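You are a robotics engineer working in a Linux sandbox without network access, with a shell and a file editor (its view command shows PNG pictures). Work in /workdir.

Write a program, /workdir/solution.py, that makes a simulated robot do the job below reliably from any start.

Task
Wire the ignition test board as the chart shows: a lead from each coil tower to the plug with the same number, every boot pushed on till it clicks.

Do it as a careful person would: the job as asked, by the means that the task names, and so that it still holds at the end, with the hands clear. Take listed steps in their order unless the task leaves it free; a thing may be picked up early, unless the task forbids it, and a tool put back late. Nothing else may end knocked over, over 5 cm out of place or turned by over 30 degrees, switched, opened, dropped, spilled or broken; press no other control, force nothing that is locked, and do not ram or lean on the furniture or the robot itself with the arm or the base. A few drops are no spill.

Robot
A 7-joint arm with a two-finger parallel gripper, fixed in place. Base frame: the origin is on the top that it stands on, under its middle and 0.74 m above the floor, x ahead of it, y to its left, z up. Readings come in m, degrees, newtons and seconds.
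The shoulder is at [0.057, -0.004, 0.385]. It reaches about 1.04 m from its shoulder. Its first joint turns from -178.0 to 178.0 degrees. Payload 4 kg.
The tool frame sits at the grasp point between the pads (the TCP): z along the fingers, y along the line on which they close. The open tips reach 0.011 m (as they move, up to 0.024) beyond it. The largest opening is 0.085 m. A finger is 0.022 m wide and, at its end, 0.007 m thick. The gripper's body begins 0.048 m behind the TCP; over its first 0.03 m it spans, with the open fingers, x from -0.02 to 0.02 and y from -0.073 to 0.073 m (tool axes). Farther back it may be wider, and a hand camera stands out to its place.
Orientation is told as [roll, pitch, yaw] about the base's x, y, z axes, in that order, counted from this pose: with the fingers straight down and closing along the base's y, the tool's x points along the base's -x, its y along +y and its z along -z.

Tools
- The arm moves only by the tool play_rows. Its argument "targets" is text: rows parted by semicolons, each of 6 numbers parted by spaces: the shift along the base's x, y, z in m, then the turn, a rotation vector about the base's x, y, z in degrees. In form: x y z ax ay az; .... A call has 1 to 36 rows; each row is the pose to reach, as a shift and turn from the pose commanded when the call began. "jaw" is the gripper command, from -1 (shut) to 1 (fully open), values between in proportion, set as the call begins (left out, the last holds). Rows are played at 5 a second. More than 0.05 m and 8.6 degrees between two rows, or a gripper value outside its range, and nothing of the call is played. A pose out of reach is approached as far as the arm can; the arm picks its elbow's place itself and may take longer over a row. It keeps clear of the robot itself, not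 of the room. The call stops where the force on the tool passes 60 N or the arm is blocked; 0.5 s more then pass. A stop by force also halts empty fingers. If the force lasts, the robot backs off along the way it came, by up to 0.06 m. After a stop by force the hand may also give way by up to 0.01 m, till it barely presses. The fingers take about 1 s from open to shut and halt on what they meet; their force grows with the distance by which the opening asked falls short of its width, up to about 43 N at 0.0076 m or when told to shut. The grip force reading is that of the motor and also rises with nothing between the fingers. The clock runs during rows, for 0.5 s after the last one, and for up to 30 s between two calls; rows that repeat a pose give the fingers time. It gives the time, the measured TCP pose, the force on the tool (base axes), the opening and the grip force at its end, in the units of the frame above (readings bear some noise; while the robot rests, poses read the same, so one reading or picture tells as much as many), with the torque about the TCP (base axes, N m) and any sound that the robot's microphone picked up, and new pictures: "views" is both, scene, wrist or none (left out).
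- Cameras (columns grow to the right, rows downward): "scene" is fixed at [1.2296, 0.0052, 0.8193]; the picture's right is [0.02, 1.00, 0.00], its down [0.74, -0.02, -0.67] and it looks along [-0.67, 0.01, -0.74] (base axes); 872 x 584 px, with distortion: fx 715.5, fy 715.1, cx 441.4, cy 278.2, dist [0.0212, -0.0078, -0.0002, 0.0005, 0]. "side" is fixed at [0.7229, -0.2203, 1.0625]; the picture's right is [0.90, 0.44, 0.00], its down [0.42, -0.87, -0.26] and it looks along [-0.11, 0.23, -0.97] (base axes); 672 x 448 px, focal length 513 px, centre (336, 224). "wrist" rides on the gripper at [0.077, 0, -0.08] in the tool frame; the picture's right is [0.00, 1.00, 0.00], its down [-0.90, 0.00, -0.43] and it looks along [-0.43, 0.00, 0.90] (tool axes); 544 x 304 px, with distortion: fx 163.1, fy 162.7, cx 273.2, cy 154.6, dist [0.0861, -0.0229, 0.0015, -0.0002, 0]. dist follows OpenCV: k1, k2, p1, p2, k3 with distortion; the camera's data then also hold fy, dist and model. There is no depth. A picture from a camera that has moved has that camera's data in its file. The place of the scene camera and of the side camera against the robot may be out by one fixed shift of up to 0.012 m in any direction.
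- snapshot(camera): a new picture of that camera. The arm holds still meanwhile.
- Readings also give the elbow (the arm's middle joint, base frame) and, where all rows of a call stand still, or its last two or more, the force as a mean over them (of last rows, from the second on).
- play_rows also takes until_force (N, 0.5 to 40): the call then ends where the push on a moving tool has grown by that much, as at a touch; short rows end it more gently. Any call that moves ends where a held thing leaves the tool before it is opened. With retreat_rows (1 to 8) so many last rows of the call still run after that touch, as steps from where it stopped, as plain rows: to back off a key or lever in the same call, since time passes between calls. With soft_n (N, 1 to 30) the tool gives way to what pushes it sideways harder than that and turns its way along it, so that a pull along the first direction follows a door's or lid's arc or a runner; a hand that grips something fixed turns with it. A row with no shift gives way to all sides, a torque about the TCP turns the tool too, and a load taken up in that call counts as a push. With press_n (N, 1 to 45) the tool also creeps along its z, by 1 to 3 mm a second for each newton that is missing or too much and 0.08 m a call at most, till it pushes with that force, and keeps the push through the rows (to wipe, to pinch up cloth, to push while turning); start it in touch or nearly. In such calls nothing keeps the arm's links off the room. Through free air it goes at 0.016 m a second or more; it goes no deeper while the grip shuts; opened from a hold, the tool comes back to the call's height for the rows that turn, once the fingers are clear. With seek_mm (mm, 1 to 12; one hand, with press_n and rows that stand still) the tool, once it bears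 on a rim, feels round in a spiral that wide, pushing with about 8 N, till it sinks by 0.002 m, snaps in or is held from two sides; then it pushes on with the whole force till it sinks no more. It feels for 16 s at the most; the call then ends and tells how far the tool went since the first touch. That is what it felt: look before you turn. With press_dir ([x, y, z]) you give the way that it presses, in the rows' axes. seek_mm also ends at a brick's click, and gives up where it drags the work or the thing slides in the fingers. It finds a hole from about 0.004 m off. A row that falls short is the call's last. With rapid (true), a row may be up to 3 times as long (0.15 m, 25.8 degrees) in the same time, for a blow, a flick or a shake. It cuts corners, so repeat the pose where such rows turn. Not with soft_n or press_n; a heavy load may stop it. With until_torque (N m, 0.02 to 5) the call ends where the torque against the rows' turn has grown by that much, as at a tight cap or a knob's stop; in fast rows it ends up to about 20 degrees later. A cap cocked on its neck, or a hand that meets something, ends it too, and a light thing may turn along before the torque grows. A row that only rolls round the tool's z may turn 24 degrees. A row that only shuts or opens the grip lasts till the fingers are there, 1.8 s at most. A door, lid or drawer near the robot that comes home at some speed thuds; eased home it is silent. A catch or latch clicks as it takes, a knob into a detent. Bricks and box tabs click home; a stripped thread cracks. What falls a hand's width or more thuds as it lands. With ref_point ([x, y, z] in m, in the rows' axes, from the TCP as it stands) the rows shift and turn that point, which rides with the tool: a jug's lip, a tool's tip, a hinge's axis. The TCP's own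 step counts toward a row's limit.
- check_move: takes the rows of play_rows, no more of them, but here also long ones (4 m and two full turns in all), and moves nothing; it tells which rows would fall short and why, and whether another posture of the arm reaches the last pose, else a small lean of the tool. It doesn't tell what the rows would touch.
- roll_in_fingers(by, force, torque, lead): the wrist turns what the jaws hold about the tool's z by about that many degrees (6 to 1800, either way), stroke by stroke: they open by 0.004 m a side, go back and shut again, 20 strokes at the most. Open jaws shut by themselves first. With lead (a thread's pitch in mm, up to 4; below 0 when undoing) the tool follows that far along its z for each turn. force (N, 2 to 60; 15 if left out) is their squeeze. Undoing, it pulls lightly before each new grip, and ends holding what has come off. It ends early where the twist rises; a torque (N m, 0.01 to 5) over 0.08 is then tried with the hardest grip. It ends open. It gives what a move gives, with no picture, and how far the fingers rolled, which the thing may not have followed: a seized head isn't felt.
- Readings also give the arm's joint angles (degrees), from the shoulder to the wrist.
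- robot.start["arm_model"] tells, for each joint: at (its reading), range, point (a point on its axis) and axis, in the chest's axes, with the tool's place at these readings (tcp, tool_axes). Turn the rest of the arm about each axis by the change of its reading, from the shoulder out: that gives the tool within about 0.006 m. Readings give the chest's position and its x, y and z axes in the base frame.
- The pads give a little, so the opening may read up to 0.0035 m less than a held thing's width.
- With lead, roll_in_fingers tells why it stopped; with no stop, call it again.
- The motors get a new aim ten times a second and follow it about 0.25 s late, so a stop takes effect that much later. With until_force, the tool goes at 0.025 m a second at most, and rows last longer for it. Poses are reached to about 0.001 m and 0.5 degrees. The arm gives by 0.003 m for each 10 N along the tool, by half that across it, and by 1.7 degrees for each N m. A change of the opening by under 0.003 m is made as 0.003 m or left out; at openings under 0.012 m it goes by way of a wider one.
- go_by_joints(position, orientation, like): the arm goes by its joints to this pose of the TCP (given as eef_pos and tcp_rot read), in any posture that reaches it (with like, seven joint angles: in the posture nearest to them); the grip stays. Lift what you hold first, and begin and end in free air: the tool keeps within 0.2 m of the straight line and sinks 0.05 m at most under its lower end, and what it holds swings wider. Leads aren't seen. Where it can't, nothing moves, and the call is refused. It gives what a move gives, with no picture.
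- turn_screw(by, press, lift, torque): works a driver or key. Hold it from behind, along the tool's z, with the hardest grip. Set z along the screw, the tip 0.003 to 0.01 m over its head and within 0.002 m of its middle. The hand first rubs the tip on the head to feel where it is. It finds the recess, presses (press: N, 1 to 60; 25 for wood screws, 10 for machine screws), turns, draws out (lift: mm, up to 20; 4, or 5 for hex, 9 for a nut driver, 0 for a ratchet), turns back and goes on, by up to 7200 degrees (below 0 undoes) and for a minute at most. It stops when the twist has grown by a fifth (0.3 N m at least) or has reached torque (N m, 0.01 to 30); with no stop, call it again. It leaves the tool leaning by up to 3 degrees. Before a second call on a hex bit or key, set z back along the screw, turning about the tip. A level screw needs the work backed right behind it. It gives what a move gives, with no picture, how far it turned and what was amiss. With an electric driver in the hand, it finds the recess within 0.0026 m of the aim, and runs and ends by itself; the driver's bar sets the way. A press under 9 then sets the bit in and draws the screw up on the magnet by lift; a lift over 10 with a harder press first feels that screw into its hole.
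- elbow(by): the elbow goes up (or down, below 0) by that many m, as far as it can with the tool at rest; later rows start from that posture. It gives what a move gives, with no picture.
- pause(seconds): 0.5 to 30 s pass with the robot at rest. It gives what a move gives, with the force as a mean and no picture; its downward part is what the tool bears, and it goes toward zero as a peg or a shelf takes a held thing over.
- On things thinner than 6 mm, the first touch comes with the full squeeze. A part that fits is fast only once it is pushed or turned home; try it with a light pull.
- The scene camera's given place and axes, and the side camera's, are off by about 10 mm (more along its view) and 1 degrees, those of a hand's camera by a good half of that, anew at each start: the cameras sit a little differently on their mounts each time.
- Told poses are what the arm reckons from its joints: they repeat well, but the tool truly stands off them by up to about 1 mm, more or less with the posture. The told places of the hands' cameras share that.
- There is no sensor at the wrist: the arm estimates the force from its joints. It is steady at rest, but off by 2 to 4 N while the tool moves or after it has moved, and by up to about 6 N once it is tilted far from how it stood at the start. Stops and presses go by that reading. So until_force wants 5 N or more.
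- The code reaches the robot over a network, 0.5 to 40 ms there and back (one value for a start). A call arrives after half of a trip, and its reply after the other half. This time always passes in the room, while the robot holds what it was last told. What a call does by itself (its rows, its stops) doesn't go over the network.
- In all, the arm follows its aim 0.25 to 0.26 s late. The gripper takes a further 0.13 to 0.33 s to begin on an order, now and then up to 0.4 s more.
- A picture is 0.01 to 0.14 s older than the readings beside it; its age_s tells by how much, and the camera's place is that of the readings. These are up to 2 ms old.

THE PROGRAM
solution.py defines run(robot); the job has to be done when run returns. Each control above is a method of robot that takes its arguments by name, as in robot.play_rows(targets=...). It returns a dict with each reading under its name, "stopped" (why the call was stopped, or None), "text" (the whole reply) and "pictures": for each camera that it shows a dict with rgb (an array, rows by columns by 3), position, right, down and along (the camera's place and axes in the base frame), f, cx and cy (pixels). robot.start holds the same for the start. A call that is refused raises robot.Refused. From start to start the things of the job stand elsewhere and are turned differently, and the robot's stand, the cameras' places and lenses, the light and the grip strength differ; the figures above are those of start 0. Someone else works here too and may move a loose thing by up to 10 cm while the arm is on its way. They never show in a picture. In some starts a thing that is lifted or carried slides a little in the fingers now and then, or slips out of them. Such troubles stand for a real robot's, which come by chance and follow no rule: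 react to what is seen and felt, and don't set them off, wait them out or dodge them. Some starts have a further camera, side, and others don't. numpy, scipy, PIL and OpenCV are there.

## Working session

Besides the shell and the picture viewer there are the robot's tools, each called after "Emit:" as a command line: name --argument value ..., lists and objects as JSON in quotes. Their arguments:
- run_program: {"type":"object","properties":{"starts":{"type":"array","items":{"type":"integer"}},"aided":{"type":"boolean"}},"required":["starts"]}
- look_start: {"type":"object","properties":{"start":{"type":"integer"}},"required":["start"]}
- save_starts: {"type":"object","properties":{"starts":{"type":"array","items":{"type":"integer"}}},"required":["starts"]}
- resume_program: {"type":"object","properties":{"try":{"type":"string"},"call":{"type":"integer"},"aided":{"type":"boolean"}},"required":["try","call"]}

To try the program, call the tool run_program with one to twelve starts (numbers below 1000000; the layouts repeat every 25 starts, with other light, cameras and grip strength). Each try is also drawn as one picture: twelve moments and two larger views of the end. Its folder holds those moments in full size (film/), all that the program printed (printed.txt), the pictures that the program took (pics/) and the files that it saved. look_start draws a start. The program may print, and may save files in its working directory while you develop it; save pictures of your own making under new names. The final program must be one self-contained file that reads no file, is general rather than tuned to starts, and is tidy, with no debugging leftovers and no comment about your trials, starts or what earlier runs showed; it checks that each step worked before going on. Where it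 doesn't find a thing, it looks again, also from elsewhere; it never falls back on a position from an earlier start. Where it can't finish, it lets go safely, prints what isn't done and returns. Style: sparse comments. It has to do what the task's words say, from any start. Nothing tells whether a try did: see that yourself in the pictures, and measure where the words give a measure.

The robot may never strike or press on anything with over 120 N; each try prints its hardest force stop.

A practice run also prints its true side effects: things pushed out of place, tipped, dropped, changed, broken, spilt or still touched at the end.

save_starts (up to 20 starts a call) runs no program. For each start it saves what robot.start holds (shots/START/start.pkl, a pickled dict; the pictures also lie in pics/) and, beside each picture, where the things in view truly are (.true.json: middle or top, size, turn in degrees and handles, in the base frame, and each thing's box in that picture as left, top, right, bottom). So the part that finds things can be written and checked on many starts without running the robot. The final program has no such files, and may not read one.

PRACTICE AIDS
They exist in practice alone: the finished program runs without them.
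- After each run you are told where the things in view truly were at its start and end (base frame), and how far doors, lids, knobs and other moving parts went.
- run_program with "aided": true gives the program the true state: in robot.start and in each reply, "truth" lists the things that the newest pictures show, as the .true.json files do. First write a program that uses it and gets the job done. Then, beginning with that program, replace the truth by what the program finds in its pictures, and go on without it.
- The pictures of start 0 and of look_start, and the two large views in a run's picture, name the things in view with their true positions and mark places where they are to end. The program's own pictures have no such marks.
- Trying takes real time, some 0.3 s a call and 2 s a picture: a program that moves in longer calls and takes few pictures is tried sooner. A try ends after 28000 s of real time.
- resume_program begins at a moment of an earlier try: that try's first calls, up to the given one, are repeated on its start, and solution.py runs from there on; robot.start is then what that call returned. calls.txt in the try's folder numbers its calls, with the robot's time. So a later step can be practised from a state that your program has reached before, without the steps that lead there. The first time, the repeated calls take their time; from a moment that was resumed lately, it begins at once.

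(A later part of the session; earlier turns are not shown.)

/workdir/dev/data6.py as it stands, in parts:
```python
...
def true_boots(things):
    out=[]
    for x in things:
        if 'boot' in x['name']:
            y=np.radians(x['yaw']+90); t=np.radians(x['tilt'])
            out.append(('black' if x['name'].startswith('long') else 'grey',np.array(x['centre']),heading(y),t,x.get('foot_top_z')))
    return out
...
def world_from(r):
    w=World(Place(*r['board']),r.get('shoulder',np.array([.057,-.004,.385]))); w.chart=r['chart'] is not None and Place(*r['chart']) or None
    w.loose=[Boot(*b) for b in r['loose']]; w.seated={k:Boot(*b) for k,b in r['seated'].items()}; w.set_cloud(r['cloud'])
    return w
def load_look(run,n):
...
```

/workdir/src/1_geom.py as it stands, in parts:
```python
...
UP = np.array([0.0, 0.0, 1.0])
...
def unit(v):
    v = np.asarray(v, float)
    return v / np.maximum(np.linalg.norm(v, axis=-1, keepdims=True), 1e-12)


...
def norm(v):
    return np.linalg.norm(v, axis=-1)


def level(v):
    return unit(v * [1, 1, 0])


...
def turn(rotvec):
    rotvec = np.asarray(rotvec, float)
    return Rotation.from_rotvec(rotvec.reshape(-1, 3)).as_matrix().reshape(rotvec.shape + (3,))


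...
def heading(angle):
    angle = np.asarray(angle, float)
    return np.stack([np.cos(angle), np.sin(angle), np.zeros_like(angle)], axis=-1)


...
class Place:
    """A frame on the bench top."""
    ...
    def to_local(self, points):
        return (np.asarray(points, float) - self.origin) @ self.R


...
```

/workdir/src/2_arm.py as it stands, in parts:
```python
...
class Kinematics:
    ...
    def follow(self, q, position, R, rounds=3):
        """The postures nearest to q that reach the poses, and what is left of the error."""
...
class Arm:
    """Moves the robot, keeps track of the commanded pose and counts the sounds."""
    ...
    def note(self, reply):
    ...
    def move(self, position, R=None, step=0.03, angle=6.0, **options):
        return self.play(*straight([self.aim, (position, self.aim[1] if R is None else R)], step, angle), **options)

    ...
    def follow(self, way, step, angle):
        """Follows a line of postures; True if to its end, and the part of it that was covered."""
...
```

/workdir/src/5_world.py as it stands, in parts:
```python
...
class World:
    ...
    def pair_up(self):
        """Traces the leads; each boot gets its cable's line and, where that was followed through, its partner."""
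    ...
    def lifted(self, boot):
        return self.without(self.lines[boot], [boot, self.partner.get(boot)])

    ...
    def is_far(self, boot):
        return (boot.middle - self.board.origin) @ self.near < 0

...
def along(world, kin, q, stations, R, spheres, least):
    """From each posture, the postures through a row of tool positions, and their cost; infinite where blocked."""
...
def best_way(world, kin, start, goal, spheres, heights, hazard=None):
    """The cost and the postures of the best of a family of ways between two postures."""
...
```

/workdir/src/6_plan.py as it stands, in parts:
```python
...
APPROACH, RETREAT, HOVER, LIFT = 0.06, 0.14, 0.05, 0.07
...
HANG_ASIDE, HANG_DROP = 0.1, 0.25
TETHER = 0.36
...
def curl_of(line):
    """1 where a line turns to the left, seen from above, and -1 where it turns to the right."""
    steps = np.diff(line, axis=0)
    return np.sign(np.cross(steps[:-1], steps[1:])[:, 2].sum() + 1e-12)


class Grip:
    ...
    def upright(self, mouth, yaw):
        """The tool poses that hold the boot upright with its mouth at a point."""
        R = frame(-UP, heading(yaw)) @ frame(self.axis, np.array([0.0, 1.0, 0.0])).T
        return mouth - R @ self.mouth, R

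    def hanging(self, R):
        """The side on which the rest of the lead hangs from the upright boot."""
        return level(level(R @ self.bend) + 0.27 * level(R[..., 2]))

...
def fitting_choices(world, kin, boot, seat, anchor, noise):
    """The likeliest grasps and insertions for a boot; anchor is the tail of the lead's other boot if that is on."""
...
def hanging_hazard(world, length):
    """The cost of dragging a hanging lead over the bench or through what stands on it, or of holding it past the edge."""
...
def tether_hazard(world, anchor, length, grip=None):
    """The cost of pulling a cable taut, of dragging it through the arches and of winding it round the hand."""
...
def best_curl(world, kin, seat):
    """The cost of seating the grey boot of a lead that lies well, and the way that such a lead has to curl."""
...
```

```bash
cd /workdir && cat src/3_board.py; cat dev/e7.py | head -60; cat dev/load.py
```

```text
def board_pattern():
    """Points on the board's top faces and the bench around it, with their rough colours."""
    parts = [((-0.2, 0.2, -0.19, 0.09, 0.0), (175, 165, 140)), (PLATE, (55, 80, 105)), (STRAP, (175, 95, 55)),
             (BLOCK, (175, 95, 55)), (RAIL, (160, 160, 160)), (COIL, (45, 45, 45))]
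    xy = grid(np.arange(-0.196, 0.2, 0.008), np.arange(-0.188, 0.09, 0.008))
    z, colour = np.zeros(len(xy)), np.zeros((len(xy), 3))
    for (x0, x1, y0, y1, top), rgb in parts:
        inside = (xy[:, 0] > x0) & (xy[:, 0] < x1) & (xy[:, 1] > y0) & (xy[:, 1] < y1)
        z[inside], colour[inside] = top, rgb
    return np.column_stack([xy, z]), np.log(colour + 10)


def chart_pattern():
    """Points on the chart's face, from the middle of its foot, with their rough colours."""
    parts = [((-0.19, 0.135, 0.262, 0.288), 110), ((-0.162, 0.169, 0.045, 0.083), 140),
             ((-0.164, 0.171, 0.019, 0.032), 135), ((0.095, 0.175, 0.16, 0.22), 145),
             ((-0.082, 0.084, 0.133, 0.245), 55)]
    xv = grid(np.arange(-0.2, 0.201, 0.008), np.arange(0.006, 0.295, 0.008))
    shade = np.full(len(xv), 190.0)
    for (x0, x1, v0, v1), grey in parts:
        shade[(xv[:, 0] > x0) & (xv[:, 0] < x1) & (xv[:, 1] > v0) & (xv[:, 1] < v1)] = grey
    for x in (-0.126, -0.042, 0.042, 0.126):
        shade[norm(xv - [x, 0.066]) < 0.01] = 60
    points = np.column_stack([xv[:, 0], xv[:, 1] * np.sin(CHART_LEAN), xv[:, 1] * np.cos(CHART_LEAN)])
    return points, np.log(np.tile(shade[:, None], 3) + 10)


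def likeness(view, image, points, colours):
    """Correlation of the expected with the seen colours, for one set of points or a stack of sets."""
    uv, seen = view.sees(points)
    weight = seen[..., None].astype(np.float32)
    count = np.maximum(weight.sum(-2, keepdims=True), 1)

    def centred(values):
        values = values - 0.6 * values.mean(-1, keepdims=True)
        return (values - (values * weight).sum(-2, keepdims=True) / count) * weight

    a, b = centred(sample(image, uv)), centred(colours)
    match = (a * b).sum((-1, -2)) / np.sqrt((a * a).sum((-1, -2)) * (b * b).sum((-1, -2)) + 1e-9)
    return match * np.sqrt(seen.mean(-1))


def placed(poses, points):
    return points @ transposed(turn(poses[:, 2:] * UP)) + (poses * [1, 1, 0])[:, None]


def polish(score, start, steps):
    steps = np.asarray(steps, float)
    simplex = np.vstack([np.zeros(len(steps)), np.eye(len(steps))])
    best = minimize(lambda x: -score(start + x * steps), simplex[0], method="Nelder-Mead",
                    options={"initial_simplex": simplex, "xatol": 0.03, "fatol": 1e-4})
    return start + best.x * steps, -best.fun


def best_place(views, pattern, poses):
    """The pose on the bench, out of the given ones and then refined, at which a pattern fits the pictures best."""
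    points, colours = pattern
    coarse = [v.log_colour(0.005 * v.focal[0] + 1) for v in views]
    fine = [v.log_colour(1.5) for v in views]

    def score(poses, images, every):
        where = placed(poses, points[::every])
        return np.mean([likeness(v, i, where, colours[::every]) for v, i in zip(views, images)], axis=0)

    scores = np.concatenate([score(part, coarse, 5) for part in np.array_split(poses, len(poses) // 500 + 1)])
    fits = [polish(lambda p: score(p[None], fine, 1)[0], poses[i], (0.01, 0.01, 0.05))
            for i in np.argsort(-scores)[:4]]
    pose, quality = max(fits, key=lambda fit: fit[1])
    return Place(*pose), quality


def find_board(view):
    """The board's rough place in one picture, searched about the copper-coloured patches."""
    red, green, blue = cv2.split(view.log_colour(1.5))
    copper = cv2.GaussianBlur(red - green + 0.3 * (green - blue), (0, 0), 0.004 * view.focal[0])
    rows, columns = np.nonzero(copper == cv2.dilate(copper, np.ones((15, 15))))
    spots = view.on_level(np.column_stack([columns, rows]), BLOCK[4])
    order = [i for i in np.argsort(-copper[rows, columns]) if norm(spots[i]) < 1.0][:12]
    if not order:
        return None
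    yaws = np.radians(np.arange(0, 360, 4))
    middles = (spots[order][:, None] - apply(turn(yaws[:, None] * UP), BRASS[4])).reshape(-1, 3)
    board, quality = best_place([view], board_pattern(), np.column_stack([middles[:, :2], np.tile(yaws, len(order))]))
    return board if quality > 0.3 else None


def find_chart(views, board):
    near = grid(np.arange(-0.24, 0.25, 0.02), np.arange(0.04, 0.33, 0.02), np.radians(np.arange(-40, 41, 8)))
    poses = np.column_stack([board.to_base(near * [1, 1, 0])[:, :2], near[:, 2] + board.yaw])
    return best_place(views, chart_pattern(), poses)


def brass_spots(view):
    red, green, blue = cv2.split(view.log_colour(0.6))
    yellow = np.minimum(red, green + 0.3) - blue - 2 * np.maximum(red - green - 0.4, 0)
    yellow *= np.exp(0.5 * (green - 5))
    smooth = cv2.GaussianBlur(yellow, (0, 0), 1.3)
    contrast = smooth - cv2.medianBlur(cv2.GaussianBlur(yellow, (0, 0), 5), 5)
    peaks = (contrast == cv2.dilate(contrast, np.ones((11, 11)))) & (contrast > 0.08)
    peaks[:8] = peaks[-8:] = peaks[:, :8] = peaks[:, -8:] = False
    offsets = np.arange(-7, 8)
    spots = []
    for row, column in zip(*np.nonzero(peaks)):
        patch = yellow[row - 7:row + 8, column - 7:column + 8]
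        floor = np.median(patch)
        rise = smooth[row, column] - floor
        weight = np.clip(patch - floor - 0.4 * rise, 0, 0.35 * rise)
        total = weight.sum()
        if total > 0 and weight[1:-1, 1:-1].sum() > 0.95 * total:
            spots.append([column + weight.sum(0) @ offsets / total, row + weight.sum(1) @ offsets / total])
    return np.array(spots).reshape(-1, 2)


def calibrate(pictures, board):
    """Solves the hand camera's mounting error and the board's place together, from the brass tips."""
    points, colours = board_pattern()
    images = [View(p).log_colour(2.0) for p in pictures]
    spread = np.array([0.006, 0.006, 0.012, 0.012, 0.012, 0.012])

    def score(x):
        where = Place(*x[3:]).to_base(points[::2])
        error = np.r_[x[:3], 0, 0, 0]
        return np.mean([likeness(View(p, error), i, where, colours[::2]) for p, i in zip(pictures, images)])

    x, _ = polish(score, np.r_[0, 0, 0, board.pose], (0.006, 0.006, 0.01, 0.01, 0.01, 0.03))
    x = np.r_[x[:3], 0, 0, 0, x[3:]]
    spots = [brass_spots(View(p)) for p in pictures]

    def expected(x):
        where = Place(*x[6:]).to_base(BRASS)
        return np.array([View(p, x[:6]).project(where)[0] for p in pictures])

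    for reach in (12, 5, 2):
        uv = expected(x)
        seen = np.full_like(uv, np.inf)
        for i, found in enumerate(spots):
            if len(found):
                seen[i] = found[norm(uv[i][:, None] - found).argmin(1)]
        used = norm(seen - uv) < reach
        if used.sum() < 15 or used[:, 4].sum() < 2:
            return None
        fit = least_squares(lambda x: np.r_[(expected(x) - seen)[used].ravel() / 0.3, x[:6] / spread], x,
                            loss="soft_l1", x_scale=0.01)
        x = fit.x
    return (x[:6], Place(*x[6:])) if np.median(np.abs(fit.fun)) < 1.5 else None


DIGITS = {1: [[(-4, 6), (0, 9), (0, -9)], [(-5, -9), (5, -9)]],
          2: [[(-5, 5), (-3, 8), (0, 9), (4, 7), (4, 3), (-5, -7), (-5, -9), (5, -9)]],
          3: [[(-5, 6), (0, 9), (4, 7), (4, 3), (-1, 0), (5, -3), (4, -7), (0, -9), (-5, -6)]],
          4: [[(3, -9), (3, 9), (-6, -4), (7, -4)]]}


def read_numbers(views, middles, light):
    """The numbers 1 to 4 that are printed at four places on the board, and the margin of that reading."""
    size = 0.00095 if light else 0.0008
    templates = {}
    for digit, strokes in DIGITS.items():
        canvas = np.zeros((52, 40), np.uint8)
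        cv2.polylines(canvas, [np.int32(np.array(s) * [2, -2] + [20, 26]) for s in strokes], False, 255, 6)
        templates[digit] = cv2.GaussianBlur(canvas.astype(np.float32), (0, 0), 2.5)
    down, right = np.mgrid[-32:32, -26:26] * size / 2
    patch = np.stack([right, -down, 0 * down], axis=-1)
    scores = np.zeros((4, 5))
    for view, board in views:
        grey = view.log_colour(0.3).mean(2) * (1 if light else -1)
        for i, middle in enumerate(middles):
            uv, seen = view.project(board.to_base(middle + patch))
            if seen.all():
                for digit, template in templates.items():
                    match = cv2.matchTemplate(sample(grey, uv), template, cv2.TM_CCOEFF_NORMED).max()
                    scores[i, digit] += max(match, 0) ** 3
    ranked = sorted(itertools.permutations(DIGITS), key=lambda order: -scores[range(4), order].sum())
    return ranked[0], scores[range(4), ranked[0]].sum() - scores[range(4), ranked[1]].sum()
import pickle
np.set_printoptions(precision=1,suppress=True,linewidth=200)
def run(robot):
    arm=Arm.__new__(Arm); arm.robot=robot; arm.clicks=0; arm.note(robot.start)
    P0,R0=arm.aim; z0=P0[2]-0.0325; fwd=level(R0[:,2]); side=R0[:,1]; TOWER=np.array([.532,-.218,0])
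    def truth():
        r=robot.play_rows(targets='0 0 0 0 0 0',views='wrist'); return min([x for x in r['truth'] if 'boot' in x['name']],key=lambda x:norm(x['centre']-arm.position))
    for off,mode in OFFS:
        arm.move(P0*[1,1,0]+(z0+.008)*UP,R0); arm.move(P0*[1,1,0]+(z0+.008)*UP,R0); t=truth()
        d=(TOWER-t['centre'])*[1,1,0]; top=arm.position+d+(off[0]*fwd+off[1]*side)*1e-3; centre=arm.position+d
        ztip=arm.position[2]-(t['centre'][2]-.024-.078); top[2]=ztip+.003
        arm.move(top,R0); c=arm.clicks; out=[]; f0=arm.force
        rep=lambda:'(%.1f %.1f %.0f|%.0f)'%((arm.position-centre)@fwd*1e3,(arm.position-centre)@side*1e3,(arm.position[2]-ztip)*1e3,arm.force[2]-f0[2])
        if mode=='seek':
            arm.play(np.tile(arm.aim[0],(3,1)),np.tile(R0,(3,1,1)),press_n=26,press_dir=[0,0,-1],seek_mm=5); out.append(rep())
        else:
            aim=top.copy(); stuck=0
            for i in range(25):
                f=arm.force[2]-f0[2]; depth=ztip-arm.position[2]
                if f>3: aim[:2]=arm.position[:2]
                if f>14 and depth<.006: stuck+=1
                else: aim[2]-=.003
                if stuck>3 or f>32 or depth>.022: break
                arm.move(aim.copy(),R0); arm.aim=(aim.copy(),R0); out.append(rep())
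                if arm.clicks>c: break
        print(off,mode,'tilt',t['tilt'],'OK' if arm.clicks>c else 'FAIL',*out[1 if len(out)>1 else 0:])
        arm.move(arm.position*[1,1,0]+(ztip+.01)*UP,R0,.003)
OFFS=[((0,0),'step'),((2,0),'step'),((0,2),'step'),((-3,0),'step'),((0,-3),'step'),((3,0),'seek'),((0,3),'seek'),((4,0),'step'),((0,4),'step'),((-4,0),'seek'),((-5,0),'step'),((5,0),'seek')]
import glob, pickle, json, time, sys, os
for f in sorted(glob.glob('/workdir/src/*.py')): exec(compile(open(f).read(), f, 'exec'))
sys.path.insert(0,'/workdir/dev'); from mont import mont
np.set_printoptions(precision=3,suppress=True,linewidth=170)
```

```bash
cd /workdir && awk '/^#6[5-9] |^#7[0-9] |^#8[01] /{p=1} /^#82 /{p=0} p' runs/015_start2/replies.txt | grep -v -E "^(joint|elbow|chest|truth|pictures)" | cut -c1-260 | head -120
```

```text
#65 play_rows {'targets': 11}
clock: 99.3
eef_pos: [0.4263, -0.1796, 0.145]
tcp_rot: [-0.4, -44.9, -174.0]
contact_force: [-0.9, 0.3, -1.9]
ft_torque: [-0.22, 0.02, 0.16]
grip_width: 0.0148
grasp_force: 44.6
#66 play_rows {'targets': 1, 'views': 'both'}
clock: 100.0
eef_pos: [0.4262, -0.1797, 0.1447]
tcp_rot: [-0.4, -44.8, -173.9]
contact_force: [-1.2, 0.5, -2.3]
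mean force: [-1.11, 0.42, -2.32]
ft_torque: [-0.25, 0.05, 0.16]
grip_width: 0.0148
grasp_force: 44.5
#67 play_rows {'targets': 2}
clock: 100.9
eef_pos: [0.4267, -0.1794, 0.1236]
tcp_rot: [0.4, -44.9, -174.0]
contact_force: [-0.4, 0.7, -0.8]
ft_torque: [-0.22, -0.13, 0.16]
grip_width: 0.0203
grasp_force: 45.6
#68 play_rows {'targets': 2, 'until_force': 12}
clock: 102.0
eef_pos: [0.4268, -0.1799, 0.1182]
tcp_rot: [0.1, -45.1, -174.0]
contact_force: [-1.3, 0.6, -0.8]
ft_torque: [-0.31, -0.26, 0.02]
grip_width: 0.0224
grasp_force: 45.3
#69 play_rows {'targets': 3, 'press_n': 26, 'press_dir': [0, 0, -1], 'seek_mm': 7}
clock: 108.9
eef_pos: [0.4326, -0.1785, 0.1003]
tcp_rot: [-0.1, -47.3, -174.4]
contact_force: [-0.9, 1.0, 0.3]
mean force: [-0.73, 0.76, 8.06]
ft_torque: [-0.27, -0.17, 0.0]
grip_width: 0.0224
grasp_force: 44.8
the tool went since the first touch: [0.0057, 0.0011, -0.0141]
stopped in row 3: it sank and bears again, or is held from two sides; the commanded pose is now the measured one
#70 play_rows {'targets': 7, 'until_force': 36}
clock: 111.0
eef_pos: [0.4327, -0.1786, 0.0996]
tcp_rot: [0.0, -48.0, -174.7]
contact_force: [-3.8, 0.8, -0.3]
ft_torque: [-0.19, -0.24, 0.02]
grip_width: 0.0224
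grasp_force: 45.1
stopped in row 7: the force on the tool changed by as much as was asked; the commanded pose now lies on the row's line, as far along as the tool got
#71 play_rows {'targets': 5}
clock: 112.5
eef_pos: [0.4327, -0.1788, 0.1242]
tcp_rot: [0.1, -47.5, -174.3]
contact_force: [-0.9, -0.3, -4.5]
ft_torque: [-0.1, 0.32, -0.09]
grip_width: 0.0224
grasp_force: 44.7
#72 play_rows {'targets': 1}
clock: 113.2
eef_pos: [0.42, -0.1795, 0.1238]
tcp_rot: [0.0, -45.3, -174.1]
contact_force: [-0.1, 0.5, -2.8]
ft_torque: [-0.22, 0.17, -0.07]
grip_width: 0.0224
grasp_force: 44.6
#73 play_rows {'targets': 2, 'until_force': 12}
clock: 114.1
eef_pos: [0.4199, -0.1804, 0.1177]
tcp_rot: [0.1, -44.8, -174.2]
contact_force: [-0.8, 0.7, -0.1]
ft_torque: [-0.29, -0.2, 0.18]
grip_width: 0.0224
grasp_force: 44.6
#74 play_rows {'targets': 3, 'press_n': 26, 'press_dir': [0, 0, -1], 'seek_mm': 7}
clock: 125.0
eef_pos: [0.413, -0.1802, 0.0962]
tcp_rot: [-0.5, -46.8, -174.0]
contact_force: [-1.8, 0.0, 1.1]
mean force: [-0.61, 1.14, 6.75]
ft_torque: [-0.1, -0.02, 0.05]
grip_width: 0.0224
grasp_force: 45.2
the tool went since the first touch: [-0.007, 0.0002, -0.0182]
stopped in row 3: it sank and bears again, or is held from two sides; the commanded pose is now the measured one
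#75 play_rows {'targets': 7, 'until_force': 36}
clock: 127.1
eef_pos: [0.4132, -0.1804, 0.0959]
tcp_rot: [-0.5, -47.5, -174.2]
contact_force: [-1.7, 0.8, 0.6]
ft_torque: [-0.13, 0.17, 0.17]
grip_width: 0.0224
grasp_force: 45.2
stopped in row 7: the force on the tool changed by as much as was asked; the commanded pose now lies on the row's line, as far along as the tool got
#76 play_rows {'targets': 6}
clock: 128.8
eef_pos: [0.4132, -0.1803, 0.1233]
tcp_rot: [-0.3, -46.7, -174.4]
contact_force: [-0.4, 0.4, -2.6]
ft_torque: [-0.13, 0.09, -0.15]
grip_width: 0.0224
grasp_force: 44.8
#77 play_rows {'targets': 2}
clock: 129.7
eef_pos: [0.4335, -0.178, 0.1248]
tcp_rot: [0.1, -45.0, -173.9]
contact_force: [-2.4, 0.6, -2.4]
ft_torque: [-0.32, -0.13, 0.01]
grip_width: 0.0224
grasp_force: 44.8
#78 play_rows {'targets': 2, 'until_force': 12}
clock: 130.6
eef_pos: [0.4338, -0.1789, 0.1184]
tcp_rot: [-0.3, -45.0, -173.7]
contact_force: [-2.6, 1.5, -1.3]
ft_torque: [-0.22, -0.13, 0.14]
grip_width: 0.0224
```

```bash
cd /workdir && cat > /tmp/a.py <<'E'
exec(open('/workdir/dev/data6.py').read())
for n in (66,82,149,276,292,358):
    r=pickle.load(open(f'runs/015_start2/spy{n:04d}.pkl','rb'))
    t=min([x for x in r['truth'] if 'boot' in x['name']],key=lambda x:norm(x['centre']-r['p']))
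    print(n,r['tag'],r['p'],r['w'],t)
    print('   grip',r['grip'][1],r['grip'][2])
L=pickle.load(open('runs/015_start2/look41.pkl','rb')); print(L['seats'])
r=pickle.load(open(sorted(glob.glob('runs/015_start2/spy*.pkl'))[-1],'rb'))
for x in r['truth']: print(x['name'],x['centre'],x.get('tilt'),x.get('yaw'))
E
python3 /tmp/a.py; head -5 runs/015_start2/calls.txt
```

```text
66 hover [ 0.426 -0.18   0.145] 0.0148 {'name': 'short coil boot', 'centre': [0.41, -0.181, 0.133], 'size': [0.022, 0.021, 0.048], 'yaw': -85.0, 'tilt': 5, 'foot_top_z': [0.108, 0.158]}
   grip [ 0.015 -0.     0.034] [ 0.707 -0.     0.707]
82 failed [ 0.433 -0.179  0.124] 0.0224 {'name': 'short coil boot', 'centre': [0.416, -0.181, 0.114], 'size': [0.022, 0.021, 0.048], 'yaw': -86.0, 'tilt': 8, 'foot_top_z': [0.089, 0.139]}
   grip [ 0.015 -0.     0.034] [ 0.707 -0.     0.707]
149 hover [ 0.424 -0.18   0.145] 0.0143 {'name': 'short coil boot', 'centre': [0.412, -0.182, 0.133], 'size': [0.022, 0.021, 0.048], 'yaw': -98.0, 'tilt': 1, 'foot_top_z': [0.109, 0.157]}
   grip [ 0.013 -0.     0.034] [0.616 0.    0.788]
276 hover [ 0.496 -0.198  0.146] 0.0148 {'name': 'short coil boot', 'centre': [0.496, -0.183, 0.134], 'size': [0.022, 0.021, 0.048], 'yaw': 0.0, 'tilt': 2, 'foot_top_z': [0.109, 0.158]}
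   grip [0.015 0.    0.034] [0.707 0.    0.707]
292 failed [ 0.497 -0.201  0.125] 0.0224 {'name': 'short coil boot', 'centre': [0.497, -0.185, 0.113], 'size': [0.022, 0.021, 0.048], 'yaw': 0.0, 'tilt': 6, 'foot_top_z': [0.088, 0.138]}
   grip [0.015 0.    0.034] [0.707 0.    0.707]
358 hover [ 0.497 -0.196  0.148] 0.0148 {'name': 'short coil boot', 'centre': [0.496, -0.182, 0.131], 'size': [0.022, 0.021, 0.048], 'yaw': -1.0, 'tilt': 3, 'foot_top_z': [0.107, 0.156]}
   grip [ 0.013 -0.     0.038] [ 0.616 -0.     0.788]
{('grey', 3): array([ 0.456, -0.224,  0.06 ]), ('grey', 1): array([ 0.414, -0.181,  0.06 ]), ('grey', 2): array([ 0.496, -0.183,  0.06 ]), ('grey', 4): array([ 0.454, -0.141,  0.06 ]), ('black', 1): array([ 0.613, -0.173,  0.046]), ('black', 2): array([ 0.564, -0.123,  0.046]), ('black', 3): array([ 0.514, -0.074,  0.046]), ('black', 4): array([ 0.465, -0.024,  0.046])}
ignition lead [0.331, -0.005, 0.01] None None
long plug boot [0.225, -0.12, 0.009] 90 126.0
short coil boot [0.2, -0.041, 0.011] 90 121.0
ignition lead [0.498, -0.148, 0.217] None None
long plug boot [0.514, -0.072, 0.084] 1 -79.0
short coil boot [0.456, -0.223, 0.084] 1 -1.0
ignition lead [0.532, -0.183, 0.196] None None
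long plug boot [0.613, -0.172, 0.084] 1 -139.0
short coil boot [0.414, -0.18, 0.084] 1 -100.0
ignition lead [0.551, -0.185, 0.212] None None
long plug boot [0.564, -0.123, 0.084] 0 -97.0
short coil boot [0.496, -0.183, 0.084] 1 -1.0
1 1.4 s play_rows
2 1.4 s snapshot
3 3.4 s play_rows
4 3.4 s snapshot
5 5.8 s play_rows
```

```bash
cd /workdir && cat > dev/seeks.py <<'E'
import re,sys,glob
for run in sys.argv[1:]:
    T=open(f'/workdir/runs/{run}/replies.txt').read().split('\n#')
    g=lambda t,k:(re.search(k+r': (\[.*?\]|[\d.]+)',t) or [0,''])[1]
    for i,t in enumerate(T):
        if 'seek_mm' in t.split('\n')[0]:
            a=T[i-1]; import numpy as np
            p0,p1=np.array(eval(g(a,'eef_pos'))),np.array(eval(g(t,'eef_pos')))
            r0,r1=np.array(eval(g(a,'tcp_rot'))),np.array(eval(g(t,'tcp_rot')))
            print(run[-2:],t.split()[0],'w',g(a,'grip_width'),g(t,'grip_width'),'d',np.round((p1-p0)*1e3,1),'rot',r0[:2],np.round((r1-r0+180)%360-180,1),'dt',round(float(g(t,'clock'))-float(g(a,'clock'))),'SNAP' if 'snap' in t else '----',g(t,'grasp_force'))
E
python3 dev/seeks.py 015_start{0,1,2,3,5,12}
```

```text
t0 67 w 0.0223 0.0223 d [  0.6   3.6 -23. ] rot [ -0.4 -45. ] [-0.2 -5.1 -0.5] dt 4 SNAP 42.9
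t0 111 w 0.0187 0.0187 d [  0.9  -1.2 -41.4] rot [  0.4 -54.8] [ 1.6 -4.2 -0.9] dt 5 SNAP 42.6
t0 153 w 0.0223 0.0223 d [  1.1   2.5 -23.4] rot [ -0.1 -45.1] [ 0.4 -1.4 -0.4] dt 4 SNAP 42.6
t0 201 w 0.018 0.018 d [  0.6  -0.3 -39.8] rot [  0.  -55.1] [ 1.1 -2.4 -0.1] dt 5 SNAP 42.2
t0 343 w 0.0211 0.0211 d [  1.4  -0.4 -23.1] rot [  0.4 -54.9] [-1.1 -3.9  0.8] dt 4 SNAP 42.8
t0 392 w 0.0184 0.0184 d [  0.7  -1.1 -39. ] rot [  0.5 -44.8] [ 0.2 -1.7  0.2] dt 5 SNAP 42.2
t0 508 w 0.0223 0.0223 d [  1.4   2.5 -23.8] rot [  0.4 -37.8] [-0.8 -1.6  0.2] dt 3 SNAP 43.0
t0 559 w 0.018 0.018 d [  0.2  -0.5 -39.3] rot [  0.3 -44.9] [ 0.4 -2.2  0.1] dt 5 SNAP 43.0
t1 76 w 0.0212 0.0212 d [  0.2   0.  -25.2] rot [  0.5 -44.9] [ 0.2 -3.7 -0.2] dt 4 SNAP 29.6
t1 122 w 0.0181 0.0181 d [  0.5   2.1 -39. ] rot [ -0.4 -38.2] [-0.1 -1.2  0.1] dt 5 SNAP 30.0
t1 194 w 0.0212 0.0212 d [  0.4   1.1 -25.2] rot [ -0.2 -44.8] [-0.7 -2.2 -0.4] dt 5 SNAP 29.9
t1 240 w 0.0181 0.0181 d [  0.4   1.2 -40. ] rot [ -0.5 -65.3] [-0.2 -4.6 -0.6] dt 5 SNAP 29.7
t1 391 w 0.0216 0.0216 d [  1.1  -0.4 -23.9] rot [ -0.1 -44.9] [ 0.4 -2.6  0.3] dt 4 SNAP 29.8
t1 432 w 0.0181 0.0181 d [ -1.    1.7 -40.2] rot [  0.1 -45.1] [-0.4 -4.1 -0.3] dt 5 SNAP 29.7
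t1 548 w 0.0225 0.0225 d [ -1.1   3.1 -23.1] rot [ -0.2 -55. ] [ 0.9 -2.9 -1. ] dt 4 SNAP 30.0
t1 599 w 0.0189 0.0189 d [ -1.   -0.5 -40.1] rot [  0. -38.] [ 0.  -1.8  0.1] dt 6 SNAP 30.0
t2 69 w 0.0224 0.0224 d [  5.8   1.4 -17.9] rot [  0.1 -45.1] [-0.2 -2.2 -0.4] dt 7 ---- 44.8
t2 74 w 0.0224 0.0224 d [ -6.9   0.2 -21.5] rot [  0.1 -44.8] [-0.6 -2.   0.2] dt 11 ---- 45.2
t2 79 w 0.0224 0.0224 d [ -0.5  -0.5 -19.1] rot [ -0.3 -45. ] [-0.8 -5.2 -1.5] dt 6 ---- 45.2
t2 152 w 0.0213 0.0216 d [  1.7   0.2 -23.4] rot [  0.  -38.1] [-0.3 -0.8  0.2] dt 4 SNAP 44.3
t2 195 w 0.0179 0.0179 d [  1.1   0.9 -38.1] rot [ -0.1 -55. ] [-0.9 -1.4  0.4] dt 5 SNAP 44.9
t2 279 w 0.0224 0.0224 d [  0.   -2.1 -19.7] rot [  0.  -44.8] [ 0.1 -2.3  0.4] dt 4 ---- 44.9
t2 284 w 0.0224 0.0224 d [  0.   -9.6 -20.3] rot [  0.1 -45.1] [-0.2 -1.9 -0.2] dt 11 ---- 44.5
t2 289 w 0.0224 0.0224 d [  0.1   4.2 -21. ] rot [ -0.2 -44.9] [ 0.9 -3.5 -0.1] dt 9 ---- 44.6
t2 361 w 0.0224 0.0224 d [  0.1  -0.4 -21.2] rot [ -0.1 -37.7] [ 0.1 -4.   0.2] dt 4 SNAP 44.8
t2 454 w 0.0185 0.0185 d [  0.1   0.4 -40. ] rot [ -0.6 -55.2] [ 0.2 -4.1 -0.2] dt 5 SNAP 45.1
t2 631 w 0.0224 0.0224 d [  0.2  -1.6 -22.8] rot [  0.1 -45.4] [ 0.2 -2.   0.3] dt 4 SNAP 44.9
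t2 679 w 0.0179 0.0179 d [  0.    0.3 -40.4] rot [ -0.3 -37.7] [-0.3 -1.2 -0.2] dt 5 SNAP 44.8
t3 61 w 0.0212 0.0216 d [ -0.1   0.4 -26.4] rot [ -0.2 -55. ] [-0.4 -4.9 -0.3] dt 4 SNAP 30.7
t3 105 w 0.0179 0.0179 d [  1.   -1.2 -38.1] rot [  0.6 -54.9] [-0.1 -1.7  0.4] dt 5 SNAP 31.3
t3 150 w 0.0224 0.0224 d [ -0.4   1.4 -24.6] rot [  0.  -37.9] [-0.9 -7.1  0.1] dt 5 SNAP 30.5
t3 193 w 0.0185 0.0185 d [  0.3  -1.1 -37.9] rot [-0.4 65.3] [-0.4  3.2  0.1] dt 5 SNAP 30.4
t3 308 w 0.0224 0.0224 d [  1.7  -4.1 -20.7] rot [  0.5 -44.9] [-0.5 -2.9  0.4] dt 7 ---- 30.4
t3 364 w 0.0179 0.0179 d [ -0.4   0.8 -42.6] rot [  0.3 -54.9] [-0.3 -8.3  1.1] dt 6 SNAP 31.3
t3 479 w 0.0224 0.0224 d [ -0.5   0.3 -20.9] rot [ -0.1 -38. ] [-0.5 -4.9 -0.2] dt 4 SNAP 30.7
t3 519 w 0.0179 0.0179 d [  0.6  -1.  -38. ] rot [ 0.2 65.1] [-0.3  2.3 -0.1] dt 5 SNAP 30.8
t5 62 w 0.0223 0.0223 d [ -1.3   2.9 -25.1] rot [  0.2 -44.6] [ 0.  -5.4 -0.6] dt 5 SNAP 28.5
t5 103 w 0.0189 0.0189 d [  1.1   0.3 -41. ] rot [  0.4 -64.9] [ 1.2 -3.1 -0.3] dt 5 SNAP 29.1
t5 190 w 0.0211 0.0211 d [  2.2  -0.9 -23.7] rot [  0.  -45.1] [-0.1 -2.9  0.7] dt 7 SNAP 28.9
t5 234 w 0.018 0.018 d [  0.3   0.5 -40.7] rot [ -0.2 -64.7] [-0.2 -3.1  0.5] dt 5 SNAP 28.9
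t5 345 w 0.0211 0.0211 d [  2.2   0.5 -26.4] rot [ -0.3 -55. ] [ 1.6 -8.9  0.3] dt 6 SNAP 28.6
t5 388 w 0.0189 0.0183 d [  0.9   0.6 -41.5] rot [-0.9 64.8] [-0.5  3.3 -0.5] dt 5 SNAP 29.3
t5 499 w 0.0223 0.0223 d [ -2.2   3.6 -26.1] rot [ -0.1 -38.2] [ 0.7 -7.1  0. ] dt 7 SNAP 28.8
t5 542 w 0.018 0.018 d [  0.1   1.  -41.3] rot [-0.8 75. ] [-0.5  4.2  0. ] dt 5 SNAP 28.7
12 75 w 0.0224 0.0224 d [  0.    0.9 -24.5] rot [ -0.2 -45.1] [-1.  -2.8  0.3] dt 3 SNAP 41.9
12 133 w 0.018 0.018 d [ -0.2   0.8 -41.1] rot [  0.1 -37.7] [-0.8 -2.6 -0.2] dt 5 SNAP 41.8
12 181 w 0.0224 0.0224 d [  1.6   3.1 -26.5] rot [ -0.1 -55.2] [-1.5 -8.4 -0.5] dt 6 SNAP 42.2
12 225 w 0.018 0.018 d [ -0.1   0.8 -38.5] rot [  0.2 -65.1] [-2.5 -1.9  1.7] dt 4 SNAP 42.2
12 338 w 0.0224 0.0224 d [ -3.3  -2.2 -21.5] rot [  0.1 -38.1] [ 0.  -1.2  0.3] dt 5 SNAP 40.8
12 387 w 0.018 0.018 d [  0.    0.7 -39.4] rot [ -0.1 -37.7] [-0.6 -0.6 -0.5] dt 5 SNAP 41.3
12 433 w 0.0216 0.0216 d [ -1.6   3.1 -20.3] rot [  0.4 -64.7] [-1.3 -3.3  0. ] dt 5 SNAP 41.8
12 480 w 0.018 0.018 d [  0.    0.3 -37.2] rot [  0.1 -37.9] [-1.4 -2.   0.6] dt 5 SNAP 41.3
```

```bash
cd /workdir && cat > dev/e9.py <<'E'
np.set_printoptions(precision=1,suppress=True,linewidth=200)
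def run(robot):
    arm=Arm.__new__(Arm); arm.robot=robot; arm.clicks=arm.pops=0; arm.note(robot.start)
    def rep(tag):
        r=robot.play_rows(targets='0 0 0 0 0 0',views='wrist'); t=min([x for x in r['truth'] if 'boot' in x['name']],key=lambda x:norm(x['centre']-arm.position))
        print(tag,arm.position*1e3,'dip %.1f'%np.degrees(np.arcsin(-arm.R[2,2])),arm.force,'boot',np.array(t['centre'])*1e3,t['foot_top_z'],t['tilt'],t['yaw'],'CLICK' if arm.clicks else '')
    mouth=np.array([.015,0,.034]); rep('start')
    def pitch(by):
        m=arm.position+arm.R@mouth; R=turn(np.radians(by)*unit(np.cross(UP,arm.R[:,2])))@arm.R
        return m-R@mouth,R
    for by in (4,4,-12,-4,-4):
        arm.move(*pitch(by),0.003,2.0); rep(f'pitch {by}')
        arm.move(arm.position-.02*UP,None,.003,until_force=30); rep('push')
        if arm.clicks: break
E
cat src/1_geom.py src/2_arm.py dev/e9.py > solution.py
```

```text
(no output)
```

Emit:
resume_program --try "015_start2" --call 69 --aided true

```text
start 2: the program ran to its end; ended at 118 s after 9 calls; force stops 0; side effects: ht coil is still touched; picture: runs/016_start2/film.png
truly, at the start (base frame, m): ignition lead middle [0.884, -0.269, 0.005]; long plug boot middle [0.795, -0.39, 0.009], turned 132.0 degrees; short coil boot middle [0.765, -0.337, 0.011], turned 132.0 degrees; ignition lead middle [0.746, -0.153, 0.005]; long plug boot middle [0.707, -0.296, 0.009], turned 157.0 degrees; short coil boot middle [0.657, -0.26, 0.011], turned 157.0 degrees; ignition lead middle [0.421, 0.092, 0.005]; long plug boot middle [0.327, -0.026, 0.009], turned 130.0 degrees; short coil boot middle [0.299, 0.028, 0.011], turned 130.0 degrees; ignition lead middle [0.23, 0.069, 0.005]; long plug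 boot middle [0.21, -0.08, 0.009], turned 161.0 degrees; short coil boot middle [0.158, -0.048, 0.011], turned 161.0 degrees
truly, at the end (base frame, m): ignition lead middle [0.884, -0.269, 0.005]; long plug boot middle [0.795, -0.39, 0.009], turned 132.0 degrees; short coil boot middle [0.765, -0.337, 0.011], turned 132.0 degrees; ignition lead middle [0.746, -0.153, 0.005]; long plug boot middle [0.707, -0.296, 0.009], turned 157.0 degrees; short coil boot middle [0.657, -0.26, 0.011], turned 157.0 degrees; ignition lead middle [0.43, -0.08, 0.179]; long plug boot middle [0.38, 0.037, 0.032], turned -123.0 degrees; short coil boot middle [0.414, -0.18, 0.084], turned -85.0 degrees; ignition lead middle [0.23, 0.069, 0.005]; long plug boot middle [0.21, -0.08, 0.009], turned 161.0 degrees; short coil boot middle [0.158, -0.048, 0.011], turned 161.0 degrees; wiring chart middle [0.379, -0.448, 0.133], turned 141.0 degrees
start [ 432.8 -178.4  100.3] dip 42.7 [-0.9  1.   0.3] boot [ 416. -180.   89.] [0.064, 0.115] 8 -85.0 
pitch 4 [ 430.6 -178.7  101.8] dip 46.4 [-0.4 -0.4 -1.2] boot [ 415. -180.   90.] [0.065, 0.114] 4 -85.0 
push [ 430.5 -178.7   97.7] dip 46.2 [-1.6  0.2 -4.3] boot [ 415. -180.   86.] [0.061, 0.11] 4 -85.0 
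pitch 4 [ 428.1 -178.9   99.2] dip 50.6 [ 1.3  1.1 -5.9] boot [ 414. -180.   86.] [0.062, 0.11] 0 -85.0 
push [ 428.3 -178.9   97.2] dip 50.3 [-0.6  2.2 -0.5] boot [ 414. -180.   84.] [0.06, 0.108] 0 -85.0 CLICK
```

```bash
cd /workdir && cat > /tmp/a.py <<'E'
exec(open('/workdir/dev/data6.py').read())
def cm(p): return np.round(w.board.to_local(p)*100).astype(int)
def ang(v): return int(np.degrees(np.arctan2(*(v@w.board.R)[1::-1])))
for n,num in ((24,3),(34,4),(39,4)):
    L=load_look('015_start2',n); w=world_from(L['after']); w.pair_up(); kin=L['kin']; seat=L['seats']['grey',num]
    boot=[b for b in w.loose if b.kind=='grey' and not w.is_far(b)][0]
    print(n,cm(boot.middle),ang(boot.axis),'curl',curl_of(w.lines[boot]),'best',best_curl(w,kin,seat),'shoulder',cm(w.shoulder), 'seat',cm(seat))
    rest=w.lifted(boot); tried=[]
    for choice in fitting_choices(w,kin,boot,seat,None,lambda:0):
        postures = np.r_[choice.grasp.lifted, choice.hovering]
        if not all(norm(postures - other) > 0.55 for other in tried): continue
        tried.append(postures)
        if len(tried)>8: break
        grip, spheres = choice.grip, choice.grip.spheres()
        hover, R = grip.upright(seat + HOVER * UP, choice.yaw)
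        low = choice.spot - HANG_ASIDE * grip.hanging(R) + (HANG_DROP - 0.03) * UP - R @ grip.mouth
        q = kin.follow(choice.hovering, low, R, 12)[0]
        rising, cost = along(rest, kin, q, low + np.linspace(0, 0.12, 4)[:, None] * UP, R, spheres, 0.01)
        before, lifting = best_way(rest, kin, choice.grasp.lifted, rising[-1], spheres, (0.3, 0.38, 0.46), hanging_hazard(rest, HANG_DROP))
        after, onward = best_way(rest, kin, rising[0], choice.hovering, spheres, (0, 0.2, 0.26), tether_hazard(rest, choice.spot + 0.07 * UP, TETHER - 0.05))
        print('  %.1f'%choice.cost,'h',ang(-R[:,2]),'dip %.0f'%np.degrees(np.arcsin(-R[2,2])),'s',ang(grip.hanging(R)),'spot',cm(choice.spot),'low',cm(low),'%.1f %.1f %.1f'%(cost,before,after),np.degrees(choice.grasp.lifted).round().astype(int),np.degrees(rising[-1]).round().astype(int))
E
python3 /tmp/a.py
```

```text
24 [20  3  1] 67 curl 1.0 best (np.float64(0.5892631876626073), 1) shoulder [41 15 38] seat [-3  3  6]
34 [36 -2  1] 38 curl -1.0 best (np.float64(0.8453587061517098), -1) shoulder [41 15 38] seat [ 3 -3  6]
  1.6 h -20 dip 35 s 84 spot [18 18  0] low [18  8 25] inf 1.2 2.2 [-12  55 -33 125  20  41 137] [ 25  -1 -23 144  51  73  33]
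  2.0 h -20 dip 25 s 84 spot [18 18  0] low [18  8 24] inf 1.1 1.5 [  41   49   37  136  -52   44 -144] [ 31  14 -31 144  51  81  10]
  2.0 h -32 dip 45 s 72 spot [18 18  0] low [16  8 26] inf 0.8 1.6 [-11  61 -29 115  13  53 147] [ 15  -5 -10 136  47  69  51]
  2.4 h -20 dip 25 s 84 spot [18 18  0] low [18  8 25] inf 1.2 2.2 [ 32  45  24 135 -43  37  25] [ 33  12 -27 144  51  81 174]
  2.6 h -20 dip 35 s 72 spot [18 18  0] low [17  8 25] inf 1.0 2.2 [  15   50   18  129  -38   47 -144] [ 23  -3 -19 144  55  71  36]
  2.8 h -32 dip 25 s 72 spot [18 18  0] low [16  8 25] inf 1.1 1.2 [  32   45   24  135  -43   37 -155] [ 29  16 -15 143  54  81  17]
  2.8 h -32 dip 25 s 72 spot [18 18  0] low [16  8 25] inf 1.4 1.6 [ 32  45  24 135 -43  37  25] [ 101   39   88  144   41   42 -124]
  2.9 h -32 dip 45 s 60 spot [18 18  0] low [15  9 26] inf 0.8 1.6 [  12   56   15  118  -29   58 -153] [ 12  -5  -8 136  49  67  55]
39 [ 42 -14   1] -5 curl -1.0 best (np.float64(1.2635113831299014), -1) shoulder [41 15 38] seat [ 3 -3  6]
  3.0 h -20 dip 25 s 84 spot [18 18  0] low [18  8 25] inf 1.4 5.0 [ 34  43  16 136 -74  34   1] [ 33  12 -27 144  51  81 174]
  3.0 h -20 dip 25 s 95 spot [18 18  0] low [21  8 25] inf 1.1 3.4 [ 29  44   6 124 -41  37 141] [ 34  14 -34 144  45  84   9]
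  3.3 h -20 dip 35 s 95 spot [18 18  0] low [21  8 25] inf 1.1 3.3 [  9  49 -12 122 -31  36 137] [ 29  -1 -27 144  45  77  30]
  3.3 h -20 dip 45 s 84 spot [18 18  0] low [18  8 25] inf 1.4 3.7 [  28   57   29  128  -70   65 -167] [ 20 -12 -13 143  47  66  55]
  3.4 h -20 dip 52 s 72 spot [18 18  0] low [16  8 26] inf 0.9 2.8 [  -2   58    2  128  -63   49 -156] [ 13 -16  -4 137  43  61  75]
  3.5 h -8 dip 15 s 96 spot [18 18  0] low [21  8 25] inf 1.5 4.3 [ 55  42  31 138 -80  34  -3] [ 41  44 -66 144  30  95 146]
  3.5 h -20 dip 25 s 95 spot [18 18  0] low [21  8 25] inf 1.2 5.0 [ 39  45  20 125 -51  44 -29] [ 34  14 -34 144  45  84 174]
  3.5 h -20 dip 52 s 84 spot [18 18  0] low [18  8 26] inf 0.9 2.9 [-16  62 -25 122 -29  35 156] [ 16 -16  -6 138  41  64  71]
```

```bash
cd /workdir && cat > dev/lays.py <<'E'
exec(open('/workdir/dev/data6.py').read())
import re
for run in sys.argv[1:]:
    lines=open(f'/workdir/runs/{run}/log.txt').read().split('\n'); pend=None
    for l in lines:
        m=re.search(r'plan_fetch (.).* at \[(.*?)\].*to\[(.*?)\] way(-?\d+)',l)
        if m: pend=m
        m=re.match(r' L(\d+)',l)
        if m and pend:
            n=int(m[1]); to=np.array(pend[3].split(),float)/100; way=heading(np.radians(int(pend[4])))
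            L=pickle.load(open(f'/workdir/runs/{run}/look{n:02d}.pkl','rb')); b=Place(*L['after']['board']); w=world_from(L['after']); w.pair_up()
            t={}
            for p in L['pics']:
                for x in p.get('truth') or []: t[(x['name'],tuple(np.round(x['centre'],2)))]=x
            out=[]
            for kind,c,h,tl,ft in sorted(true_boots(t.values()),key=lambda x:x[0],reverse=True):
                p=b.to_local(c)
                if p[2]<.06 and p[0]*to[0]>0:
                    d=p-to; h=h@b.R; h*=np.sign(h@-way)
                    out.append(f"{kind[0]} {-d@way*100:.0f},{d@np.cross(UP,way)*100:.0f} a{np.degrees(np.arctan2(np.cross(-way,h)[2],-way@h)):.0f} z{p[2]*100:.0f}")
            g=[x for x in w.loose if x.kind=='grey' and not w.is_far(x)]
            print(run[-2:],n,pend[1],'to',pend[3],'way',pend[4],'|',' | '.join(out),'curl',[int(curl_of(w.lines[x])) for x in g]); pend=None
E
python3 dev/lays.py 015_start{0,1,2,3,5,12}
```

```text
t0 14 g to -21 -16 4 way -89 | g 24,3 a-11 z1 | b 23,7 a-9 z2 curl [1]
t0 21 g to -18 -10 4 way -14 | g 24,1 a10 z1 | b 22,-5 a9 z1 curl [-1]
t1 16 g to 45 -13 4 way -15 | g 21,-9 a17 z1 | b 25,-3 a15 z1 curl [1]
t1 23 g to 18 -7 4 way 164 | g 19,14 a-29 z1 | b 25,5 a-15 z1 curl [-1]
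t2 10 g to 21 -7 4 way 165 | g 24,5 a-18 z1 | b 22,11 a-20 z1 curl [1]
t2 23 g to 18 -19 4 way -104 | g 22,-3 a-8 z1 | b 23,-6 a21 z1 curl [1]
t2 26 g to 18 -10 4 way -179 | g 22,-5 a-1 z1 | b 24,7 a-13 z1 curl [1]
t2 33 g to 18 -13 4 way -164 | g 21,-6 a22 z1 | b 25,-2 a-5 z1 curl [-1]
t2 36 g to 18 -13 4 way -179 | g 17,12 a-38 z1 | b 24,4 a-26 z1 curl []
t2 38 b to 18 -7 4 way 165 | g 25,0 a9 z1 | b 21,-8 a13 z1 curl [-1]
t2 41 g to 21 -13 4 way -89 | g 21,7 a-15 z1 | b 25,0 a-10 z1 curl [-1]
t3 12 g to -48 -10 4 way -179 | g 24,3 a-14 z1 | b 23,8 a-11 z1 curl [1]
t3 19 g to -21 -10 4 way 0 | g 23,2 a3 z1 | b 24,-5 a6 z1 curl [-1]
t5 7 b to -48 -13 4 way -164 | g 23,5 a-19 z1 | b 23,10 a-15 z1 curl [1]
t5 14 g to -48 -7 4 way -179 | g 23,0 a-13 z1 | b 21,8 a-16 z1 curl [1]
t5 21 g to -21 -13 4 way -14 | g 24,-0 a8 z1 | b 23,-8 a13 z1 curl [-1]
12 12 g to 18 -19 4 way -105 | g 17,14 a-42 z1 | g 21,-10 a17 z3 | b 24,-14 a21 z2 | b 25,-4 a17 z1 curl [1, -1]
```

```bash
cd /workdir && cat > dev/lays.py <<'E'
exec(open('/workdir/dev/data6.py').read())
import re
for run in sys.argv[1:]:
    lines=open(f'/workdir/runs/{run}/log.txt').read().split('\n'); pend=None
    for l in lines:
        m=re.search(r'plan_fetch (.)\[(.*?)\].* at \[(.*?)\].*to\[(.*?)\] way(-?\d+)',l)
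        if m: pend=m
        m=re.match(r' L(\d+)',l)
        if m and pend:
            n=int(m[1]); to=np.array(pend[4].split(),float)/100; way=heading(np.radians(int(pend[5])))
            L0=pickle.load(open(f'/workdir/runs/{run}/look{n-1:02d}.pkl','rb')); w0=world_from(L0['after']); w0.pair_up(); b=w0.board
            bt=min(w0.loose,key=lambda x:norm(b.to_local(x.middle)-np.array(pend[2].split(),float)/100)); line=b.to_local(w0.lines[bt])
            if bt.kind=='black': line=line[::-1]
            i=norm((line-np.array(pend[3].split(),float)/100)[:,:2]).argmin(); t=level(line[i+2]-line[i-2]); d=level((line[0]+line[-1])/2-line[i])
            L=pickle.load(open(f'/workdir/runs/{run}/look{n:02d}.pkl','rb')); w=world_from(L['after']); w.pair_up()
            T={}
            for p in L['pics']:
                for x in p.get('truth') or []: T[(x['name'],tuple(np.round(x['centre'],2)))]=x
            out={}
            for kind,c,h,tl,ft in true_boots(T.values()):
                p=b.to_local(c)
                if p[2]<.06 and p[0]*to[0]>0: out[kind]=(p-to)@np.cross(UP,way)*100
            g=[x for x in w.loose if x.kind=='grey' and not w.is_far(x)]
            sp=[f for f in sorted(glob.glob(f'/workdir/runs/{run}/spy*.pkl')) if L0['call']<int(f[-8:-4])<L['call']]
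            extra=''
            if sp:
                r=pickle.load(open(sp[0],'rb')); R=b.R.T@r['R']; extra=f"z.way {R[:,2]@way:.2f} z.side {R[:,2]@np.cross(UP,way):.2f} x.side {R[:,0]@np.cross(UP,way):.2f}"
            c=int(curl_of(w.lines[g[0]])) if g else 0
            print(run[-2:],n,f'curl {int(curl_of(line))}->{c} held {i*.8:.0f}/{len(line)*.8:.0f} d.t {d@t:.2f} | along t: g {c*out["grey"]:.0f} b {c*out["black"]:.0f}',extra); pend=None
E
python3 dev/lays.py 015_start{0,1,2,3,5,12}
```

```text
t0 14 curl -1->1 held 25/47 d.t 0.38 | along t: g 3 b 7 z.way -0.01 z.side -0.53 x.side -0.85
t0 21 curl -1->-1 held 26/47 d.t 0.52 | along t: g -1 b 5 z.way 0.01 z.side 0.75 x.side 0.66
t1 16 curl -1->1 held 21/47 d.t -0.32 | along t: g -9 b -3 z.way -0.04 z.side 0.17 x.side 0.98
t1 23 curl -1->-1 held 22/47 d.t -0.19 | along t: g -14 b -5 z.way -0.00 z.side -0.10 x.side -1.00
t2 10 curl -1->1 held 25/47 d.t 0.28 | along t: g 5 b 11 z.way 0.00 z.side -0.21 x.side -0.98
t2 23 curl -1->1 held 21/47 d.t -0.46 | along t: g -3 b -6 z.way 0.01 z.side 0.23 x.side 0.97
t2 26 curl 1->1 held 24/47 d.t 0.22 | along t: g -5 b 7 z.way -0.01 z.side -0.09 x.side 1.00
t2 33 curl -1->-1 held 21/47 d.t -0.37 | along t: g 6 b 2 z.way -0.01 z.side -0.84 x.side -0.54
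t2 36 curl -1->0 held 19/47 d.t -0.57 | along t: g 0 b 0 z.way -0.01 z.side -0.46 x.side 0.89
t2 38 curl -1->-1 held 26/47 d.t 0.56 | along t: g -0 b 8 z.way -0.01 z.side -0.24 x.side 0.97
t2 41 curl -1->-1 held 22/47 d.t -0.50 | along t: g -7 b -0 z.way 0.00 z.side 0.19 x.side -0.98
t3 12 curl -1->1 held 25/47 d.t 0.23 | along t: g 3 b 8 z.way 0.00 z.side -0.20 x.side -0.98
t3 19 curl -1->-1 held 24/47 d.t 0.08 | along t: g -2 b 5 z.way -0.00 z.side 0.37 x.side -0.93
t5 7 curl -1->1 held 23/47 d.t 0.11 | along t: g 5 b 10 z.way -0.00 z.side -0.13 x.side -0.99
t5 14 curl -1->1 held 26/48 d.t 0.23 | along t: g 0 b 8 z.way -0.01 z.side -0.25 x.side -0.97
t5 21 curl -1->-1 held 24/47 d.t 0.18 | along t: g 0 b 8 z.way 0.01 z.side 0.32 x.side -0.95
12 12 curl -1->1 held 20/47 d.t -0.40 | along t: g -10 b -4 z.way -0.01 z.side 0.20 x.side 0.98
```

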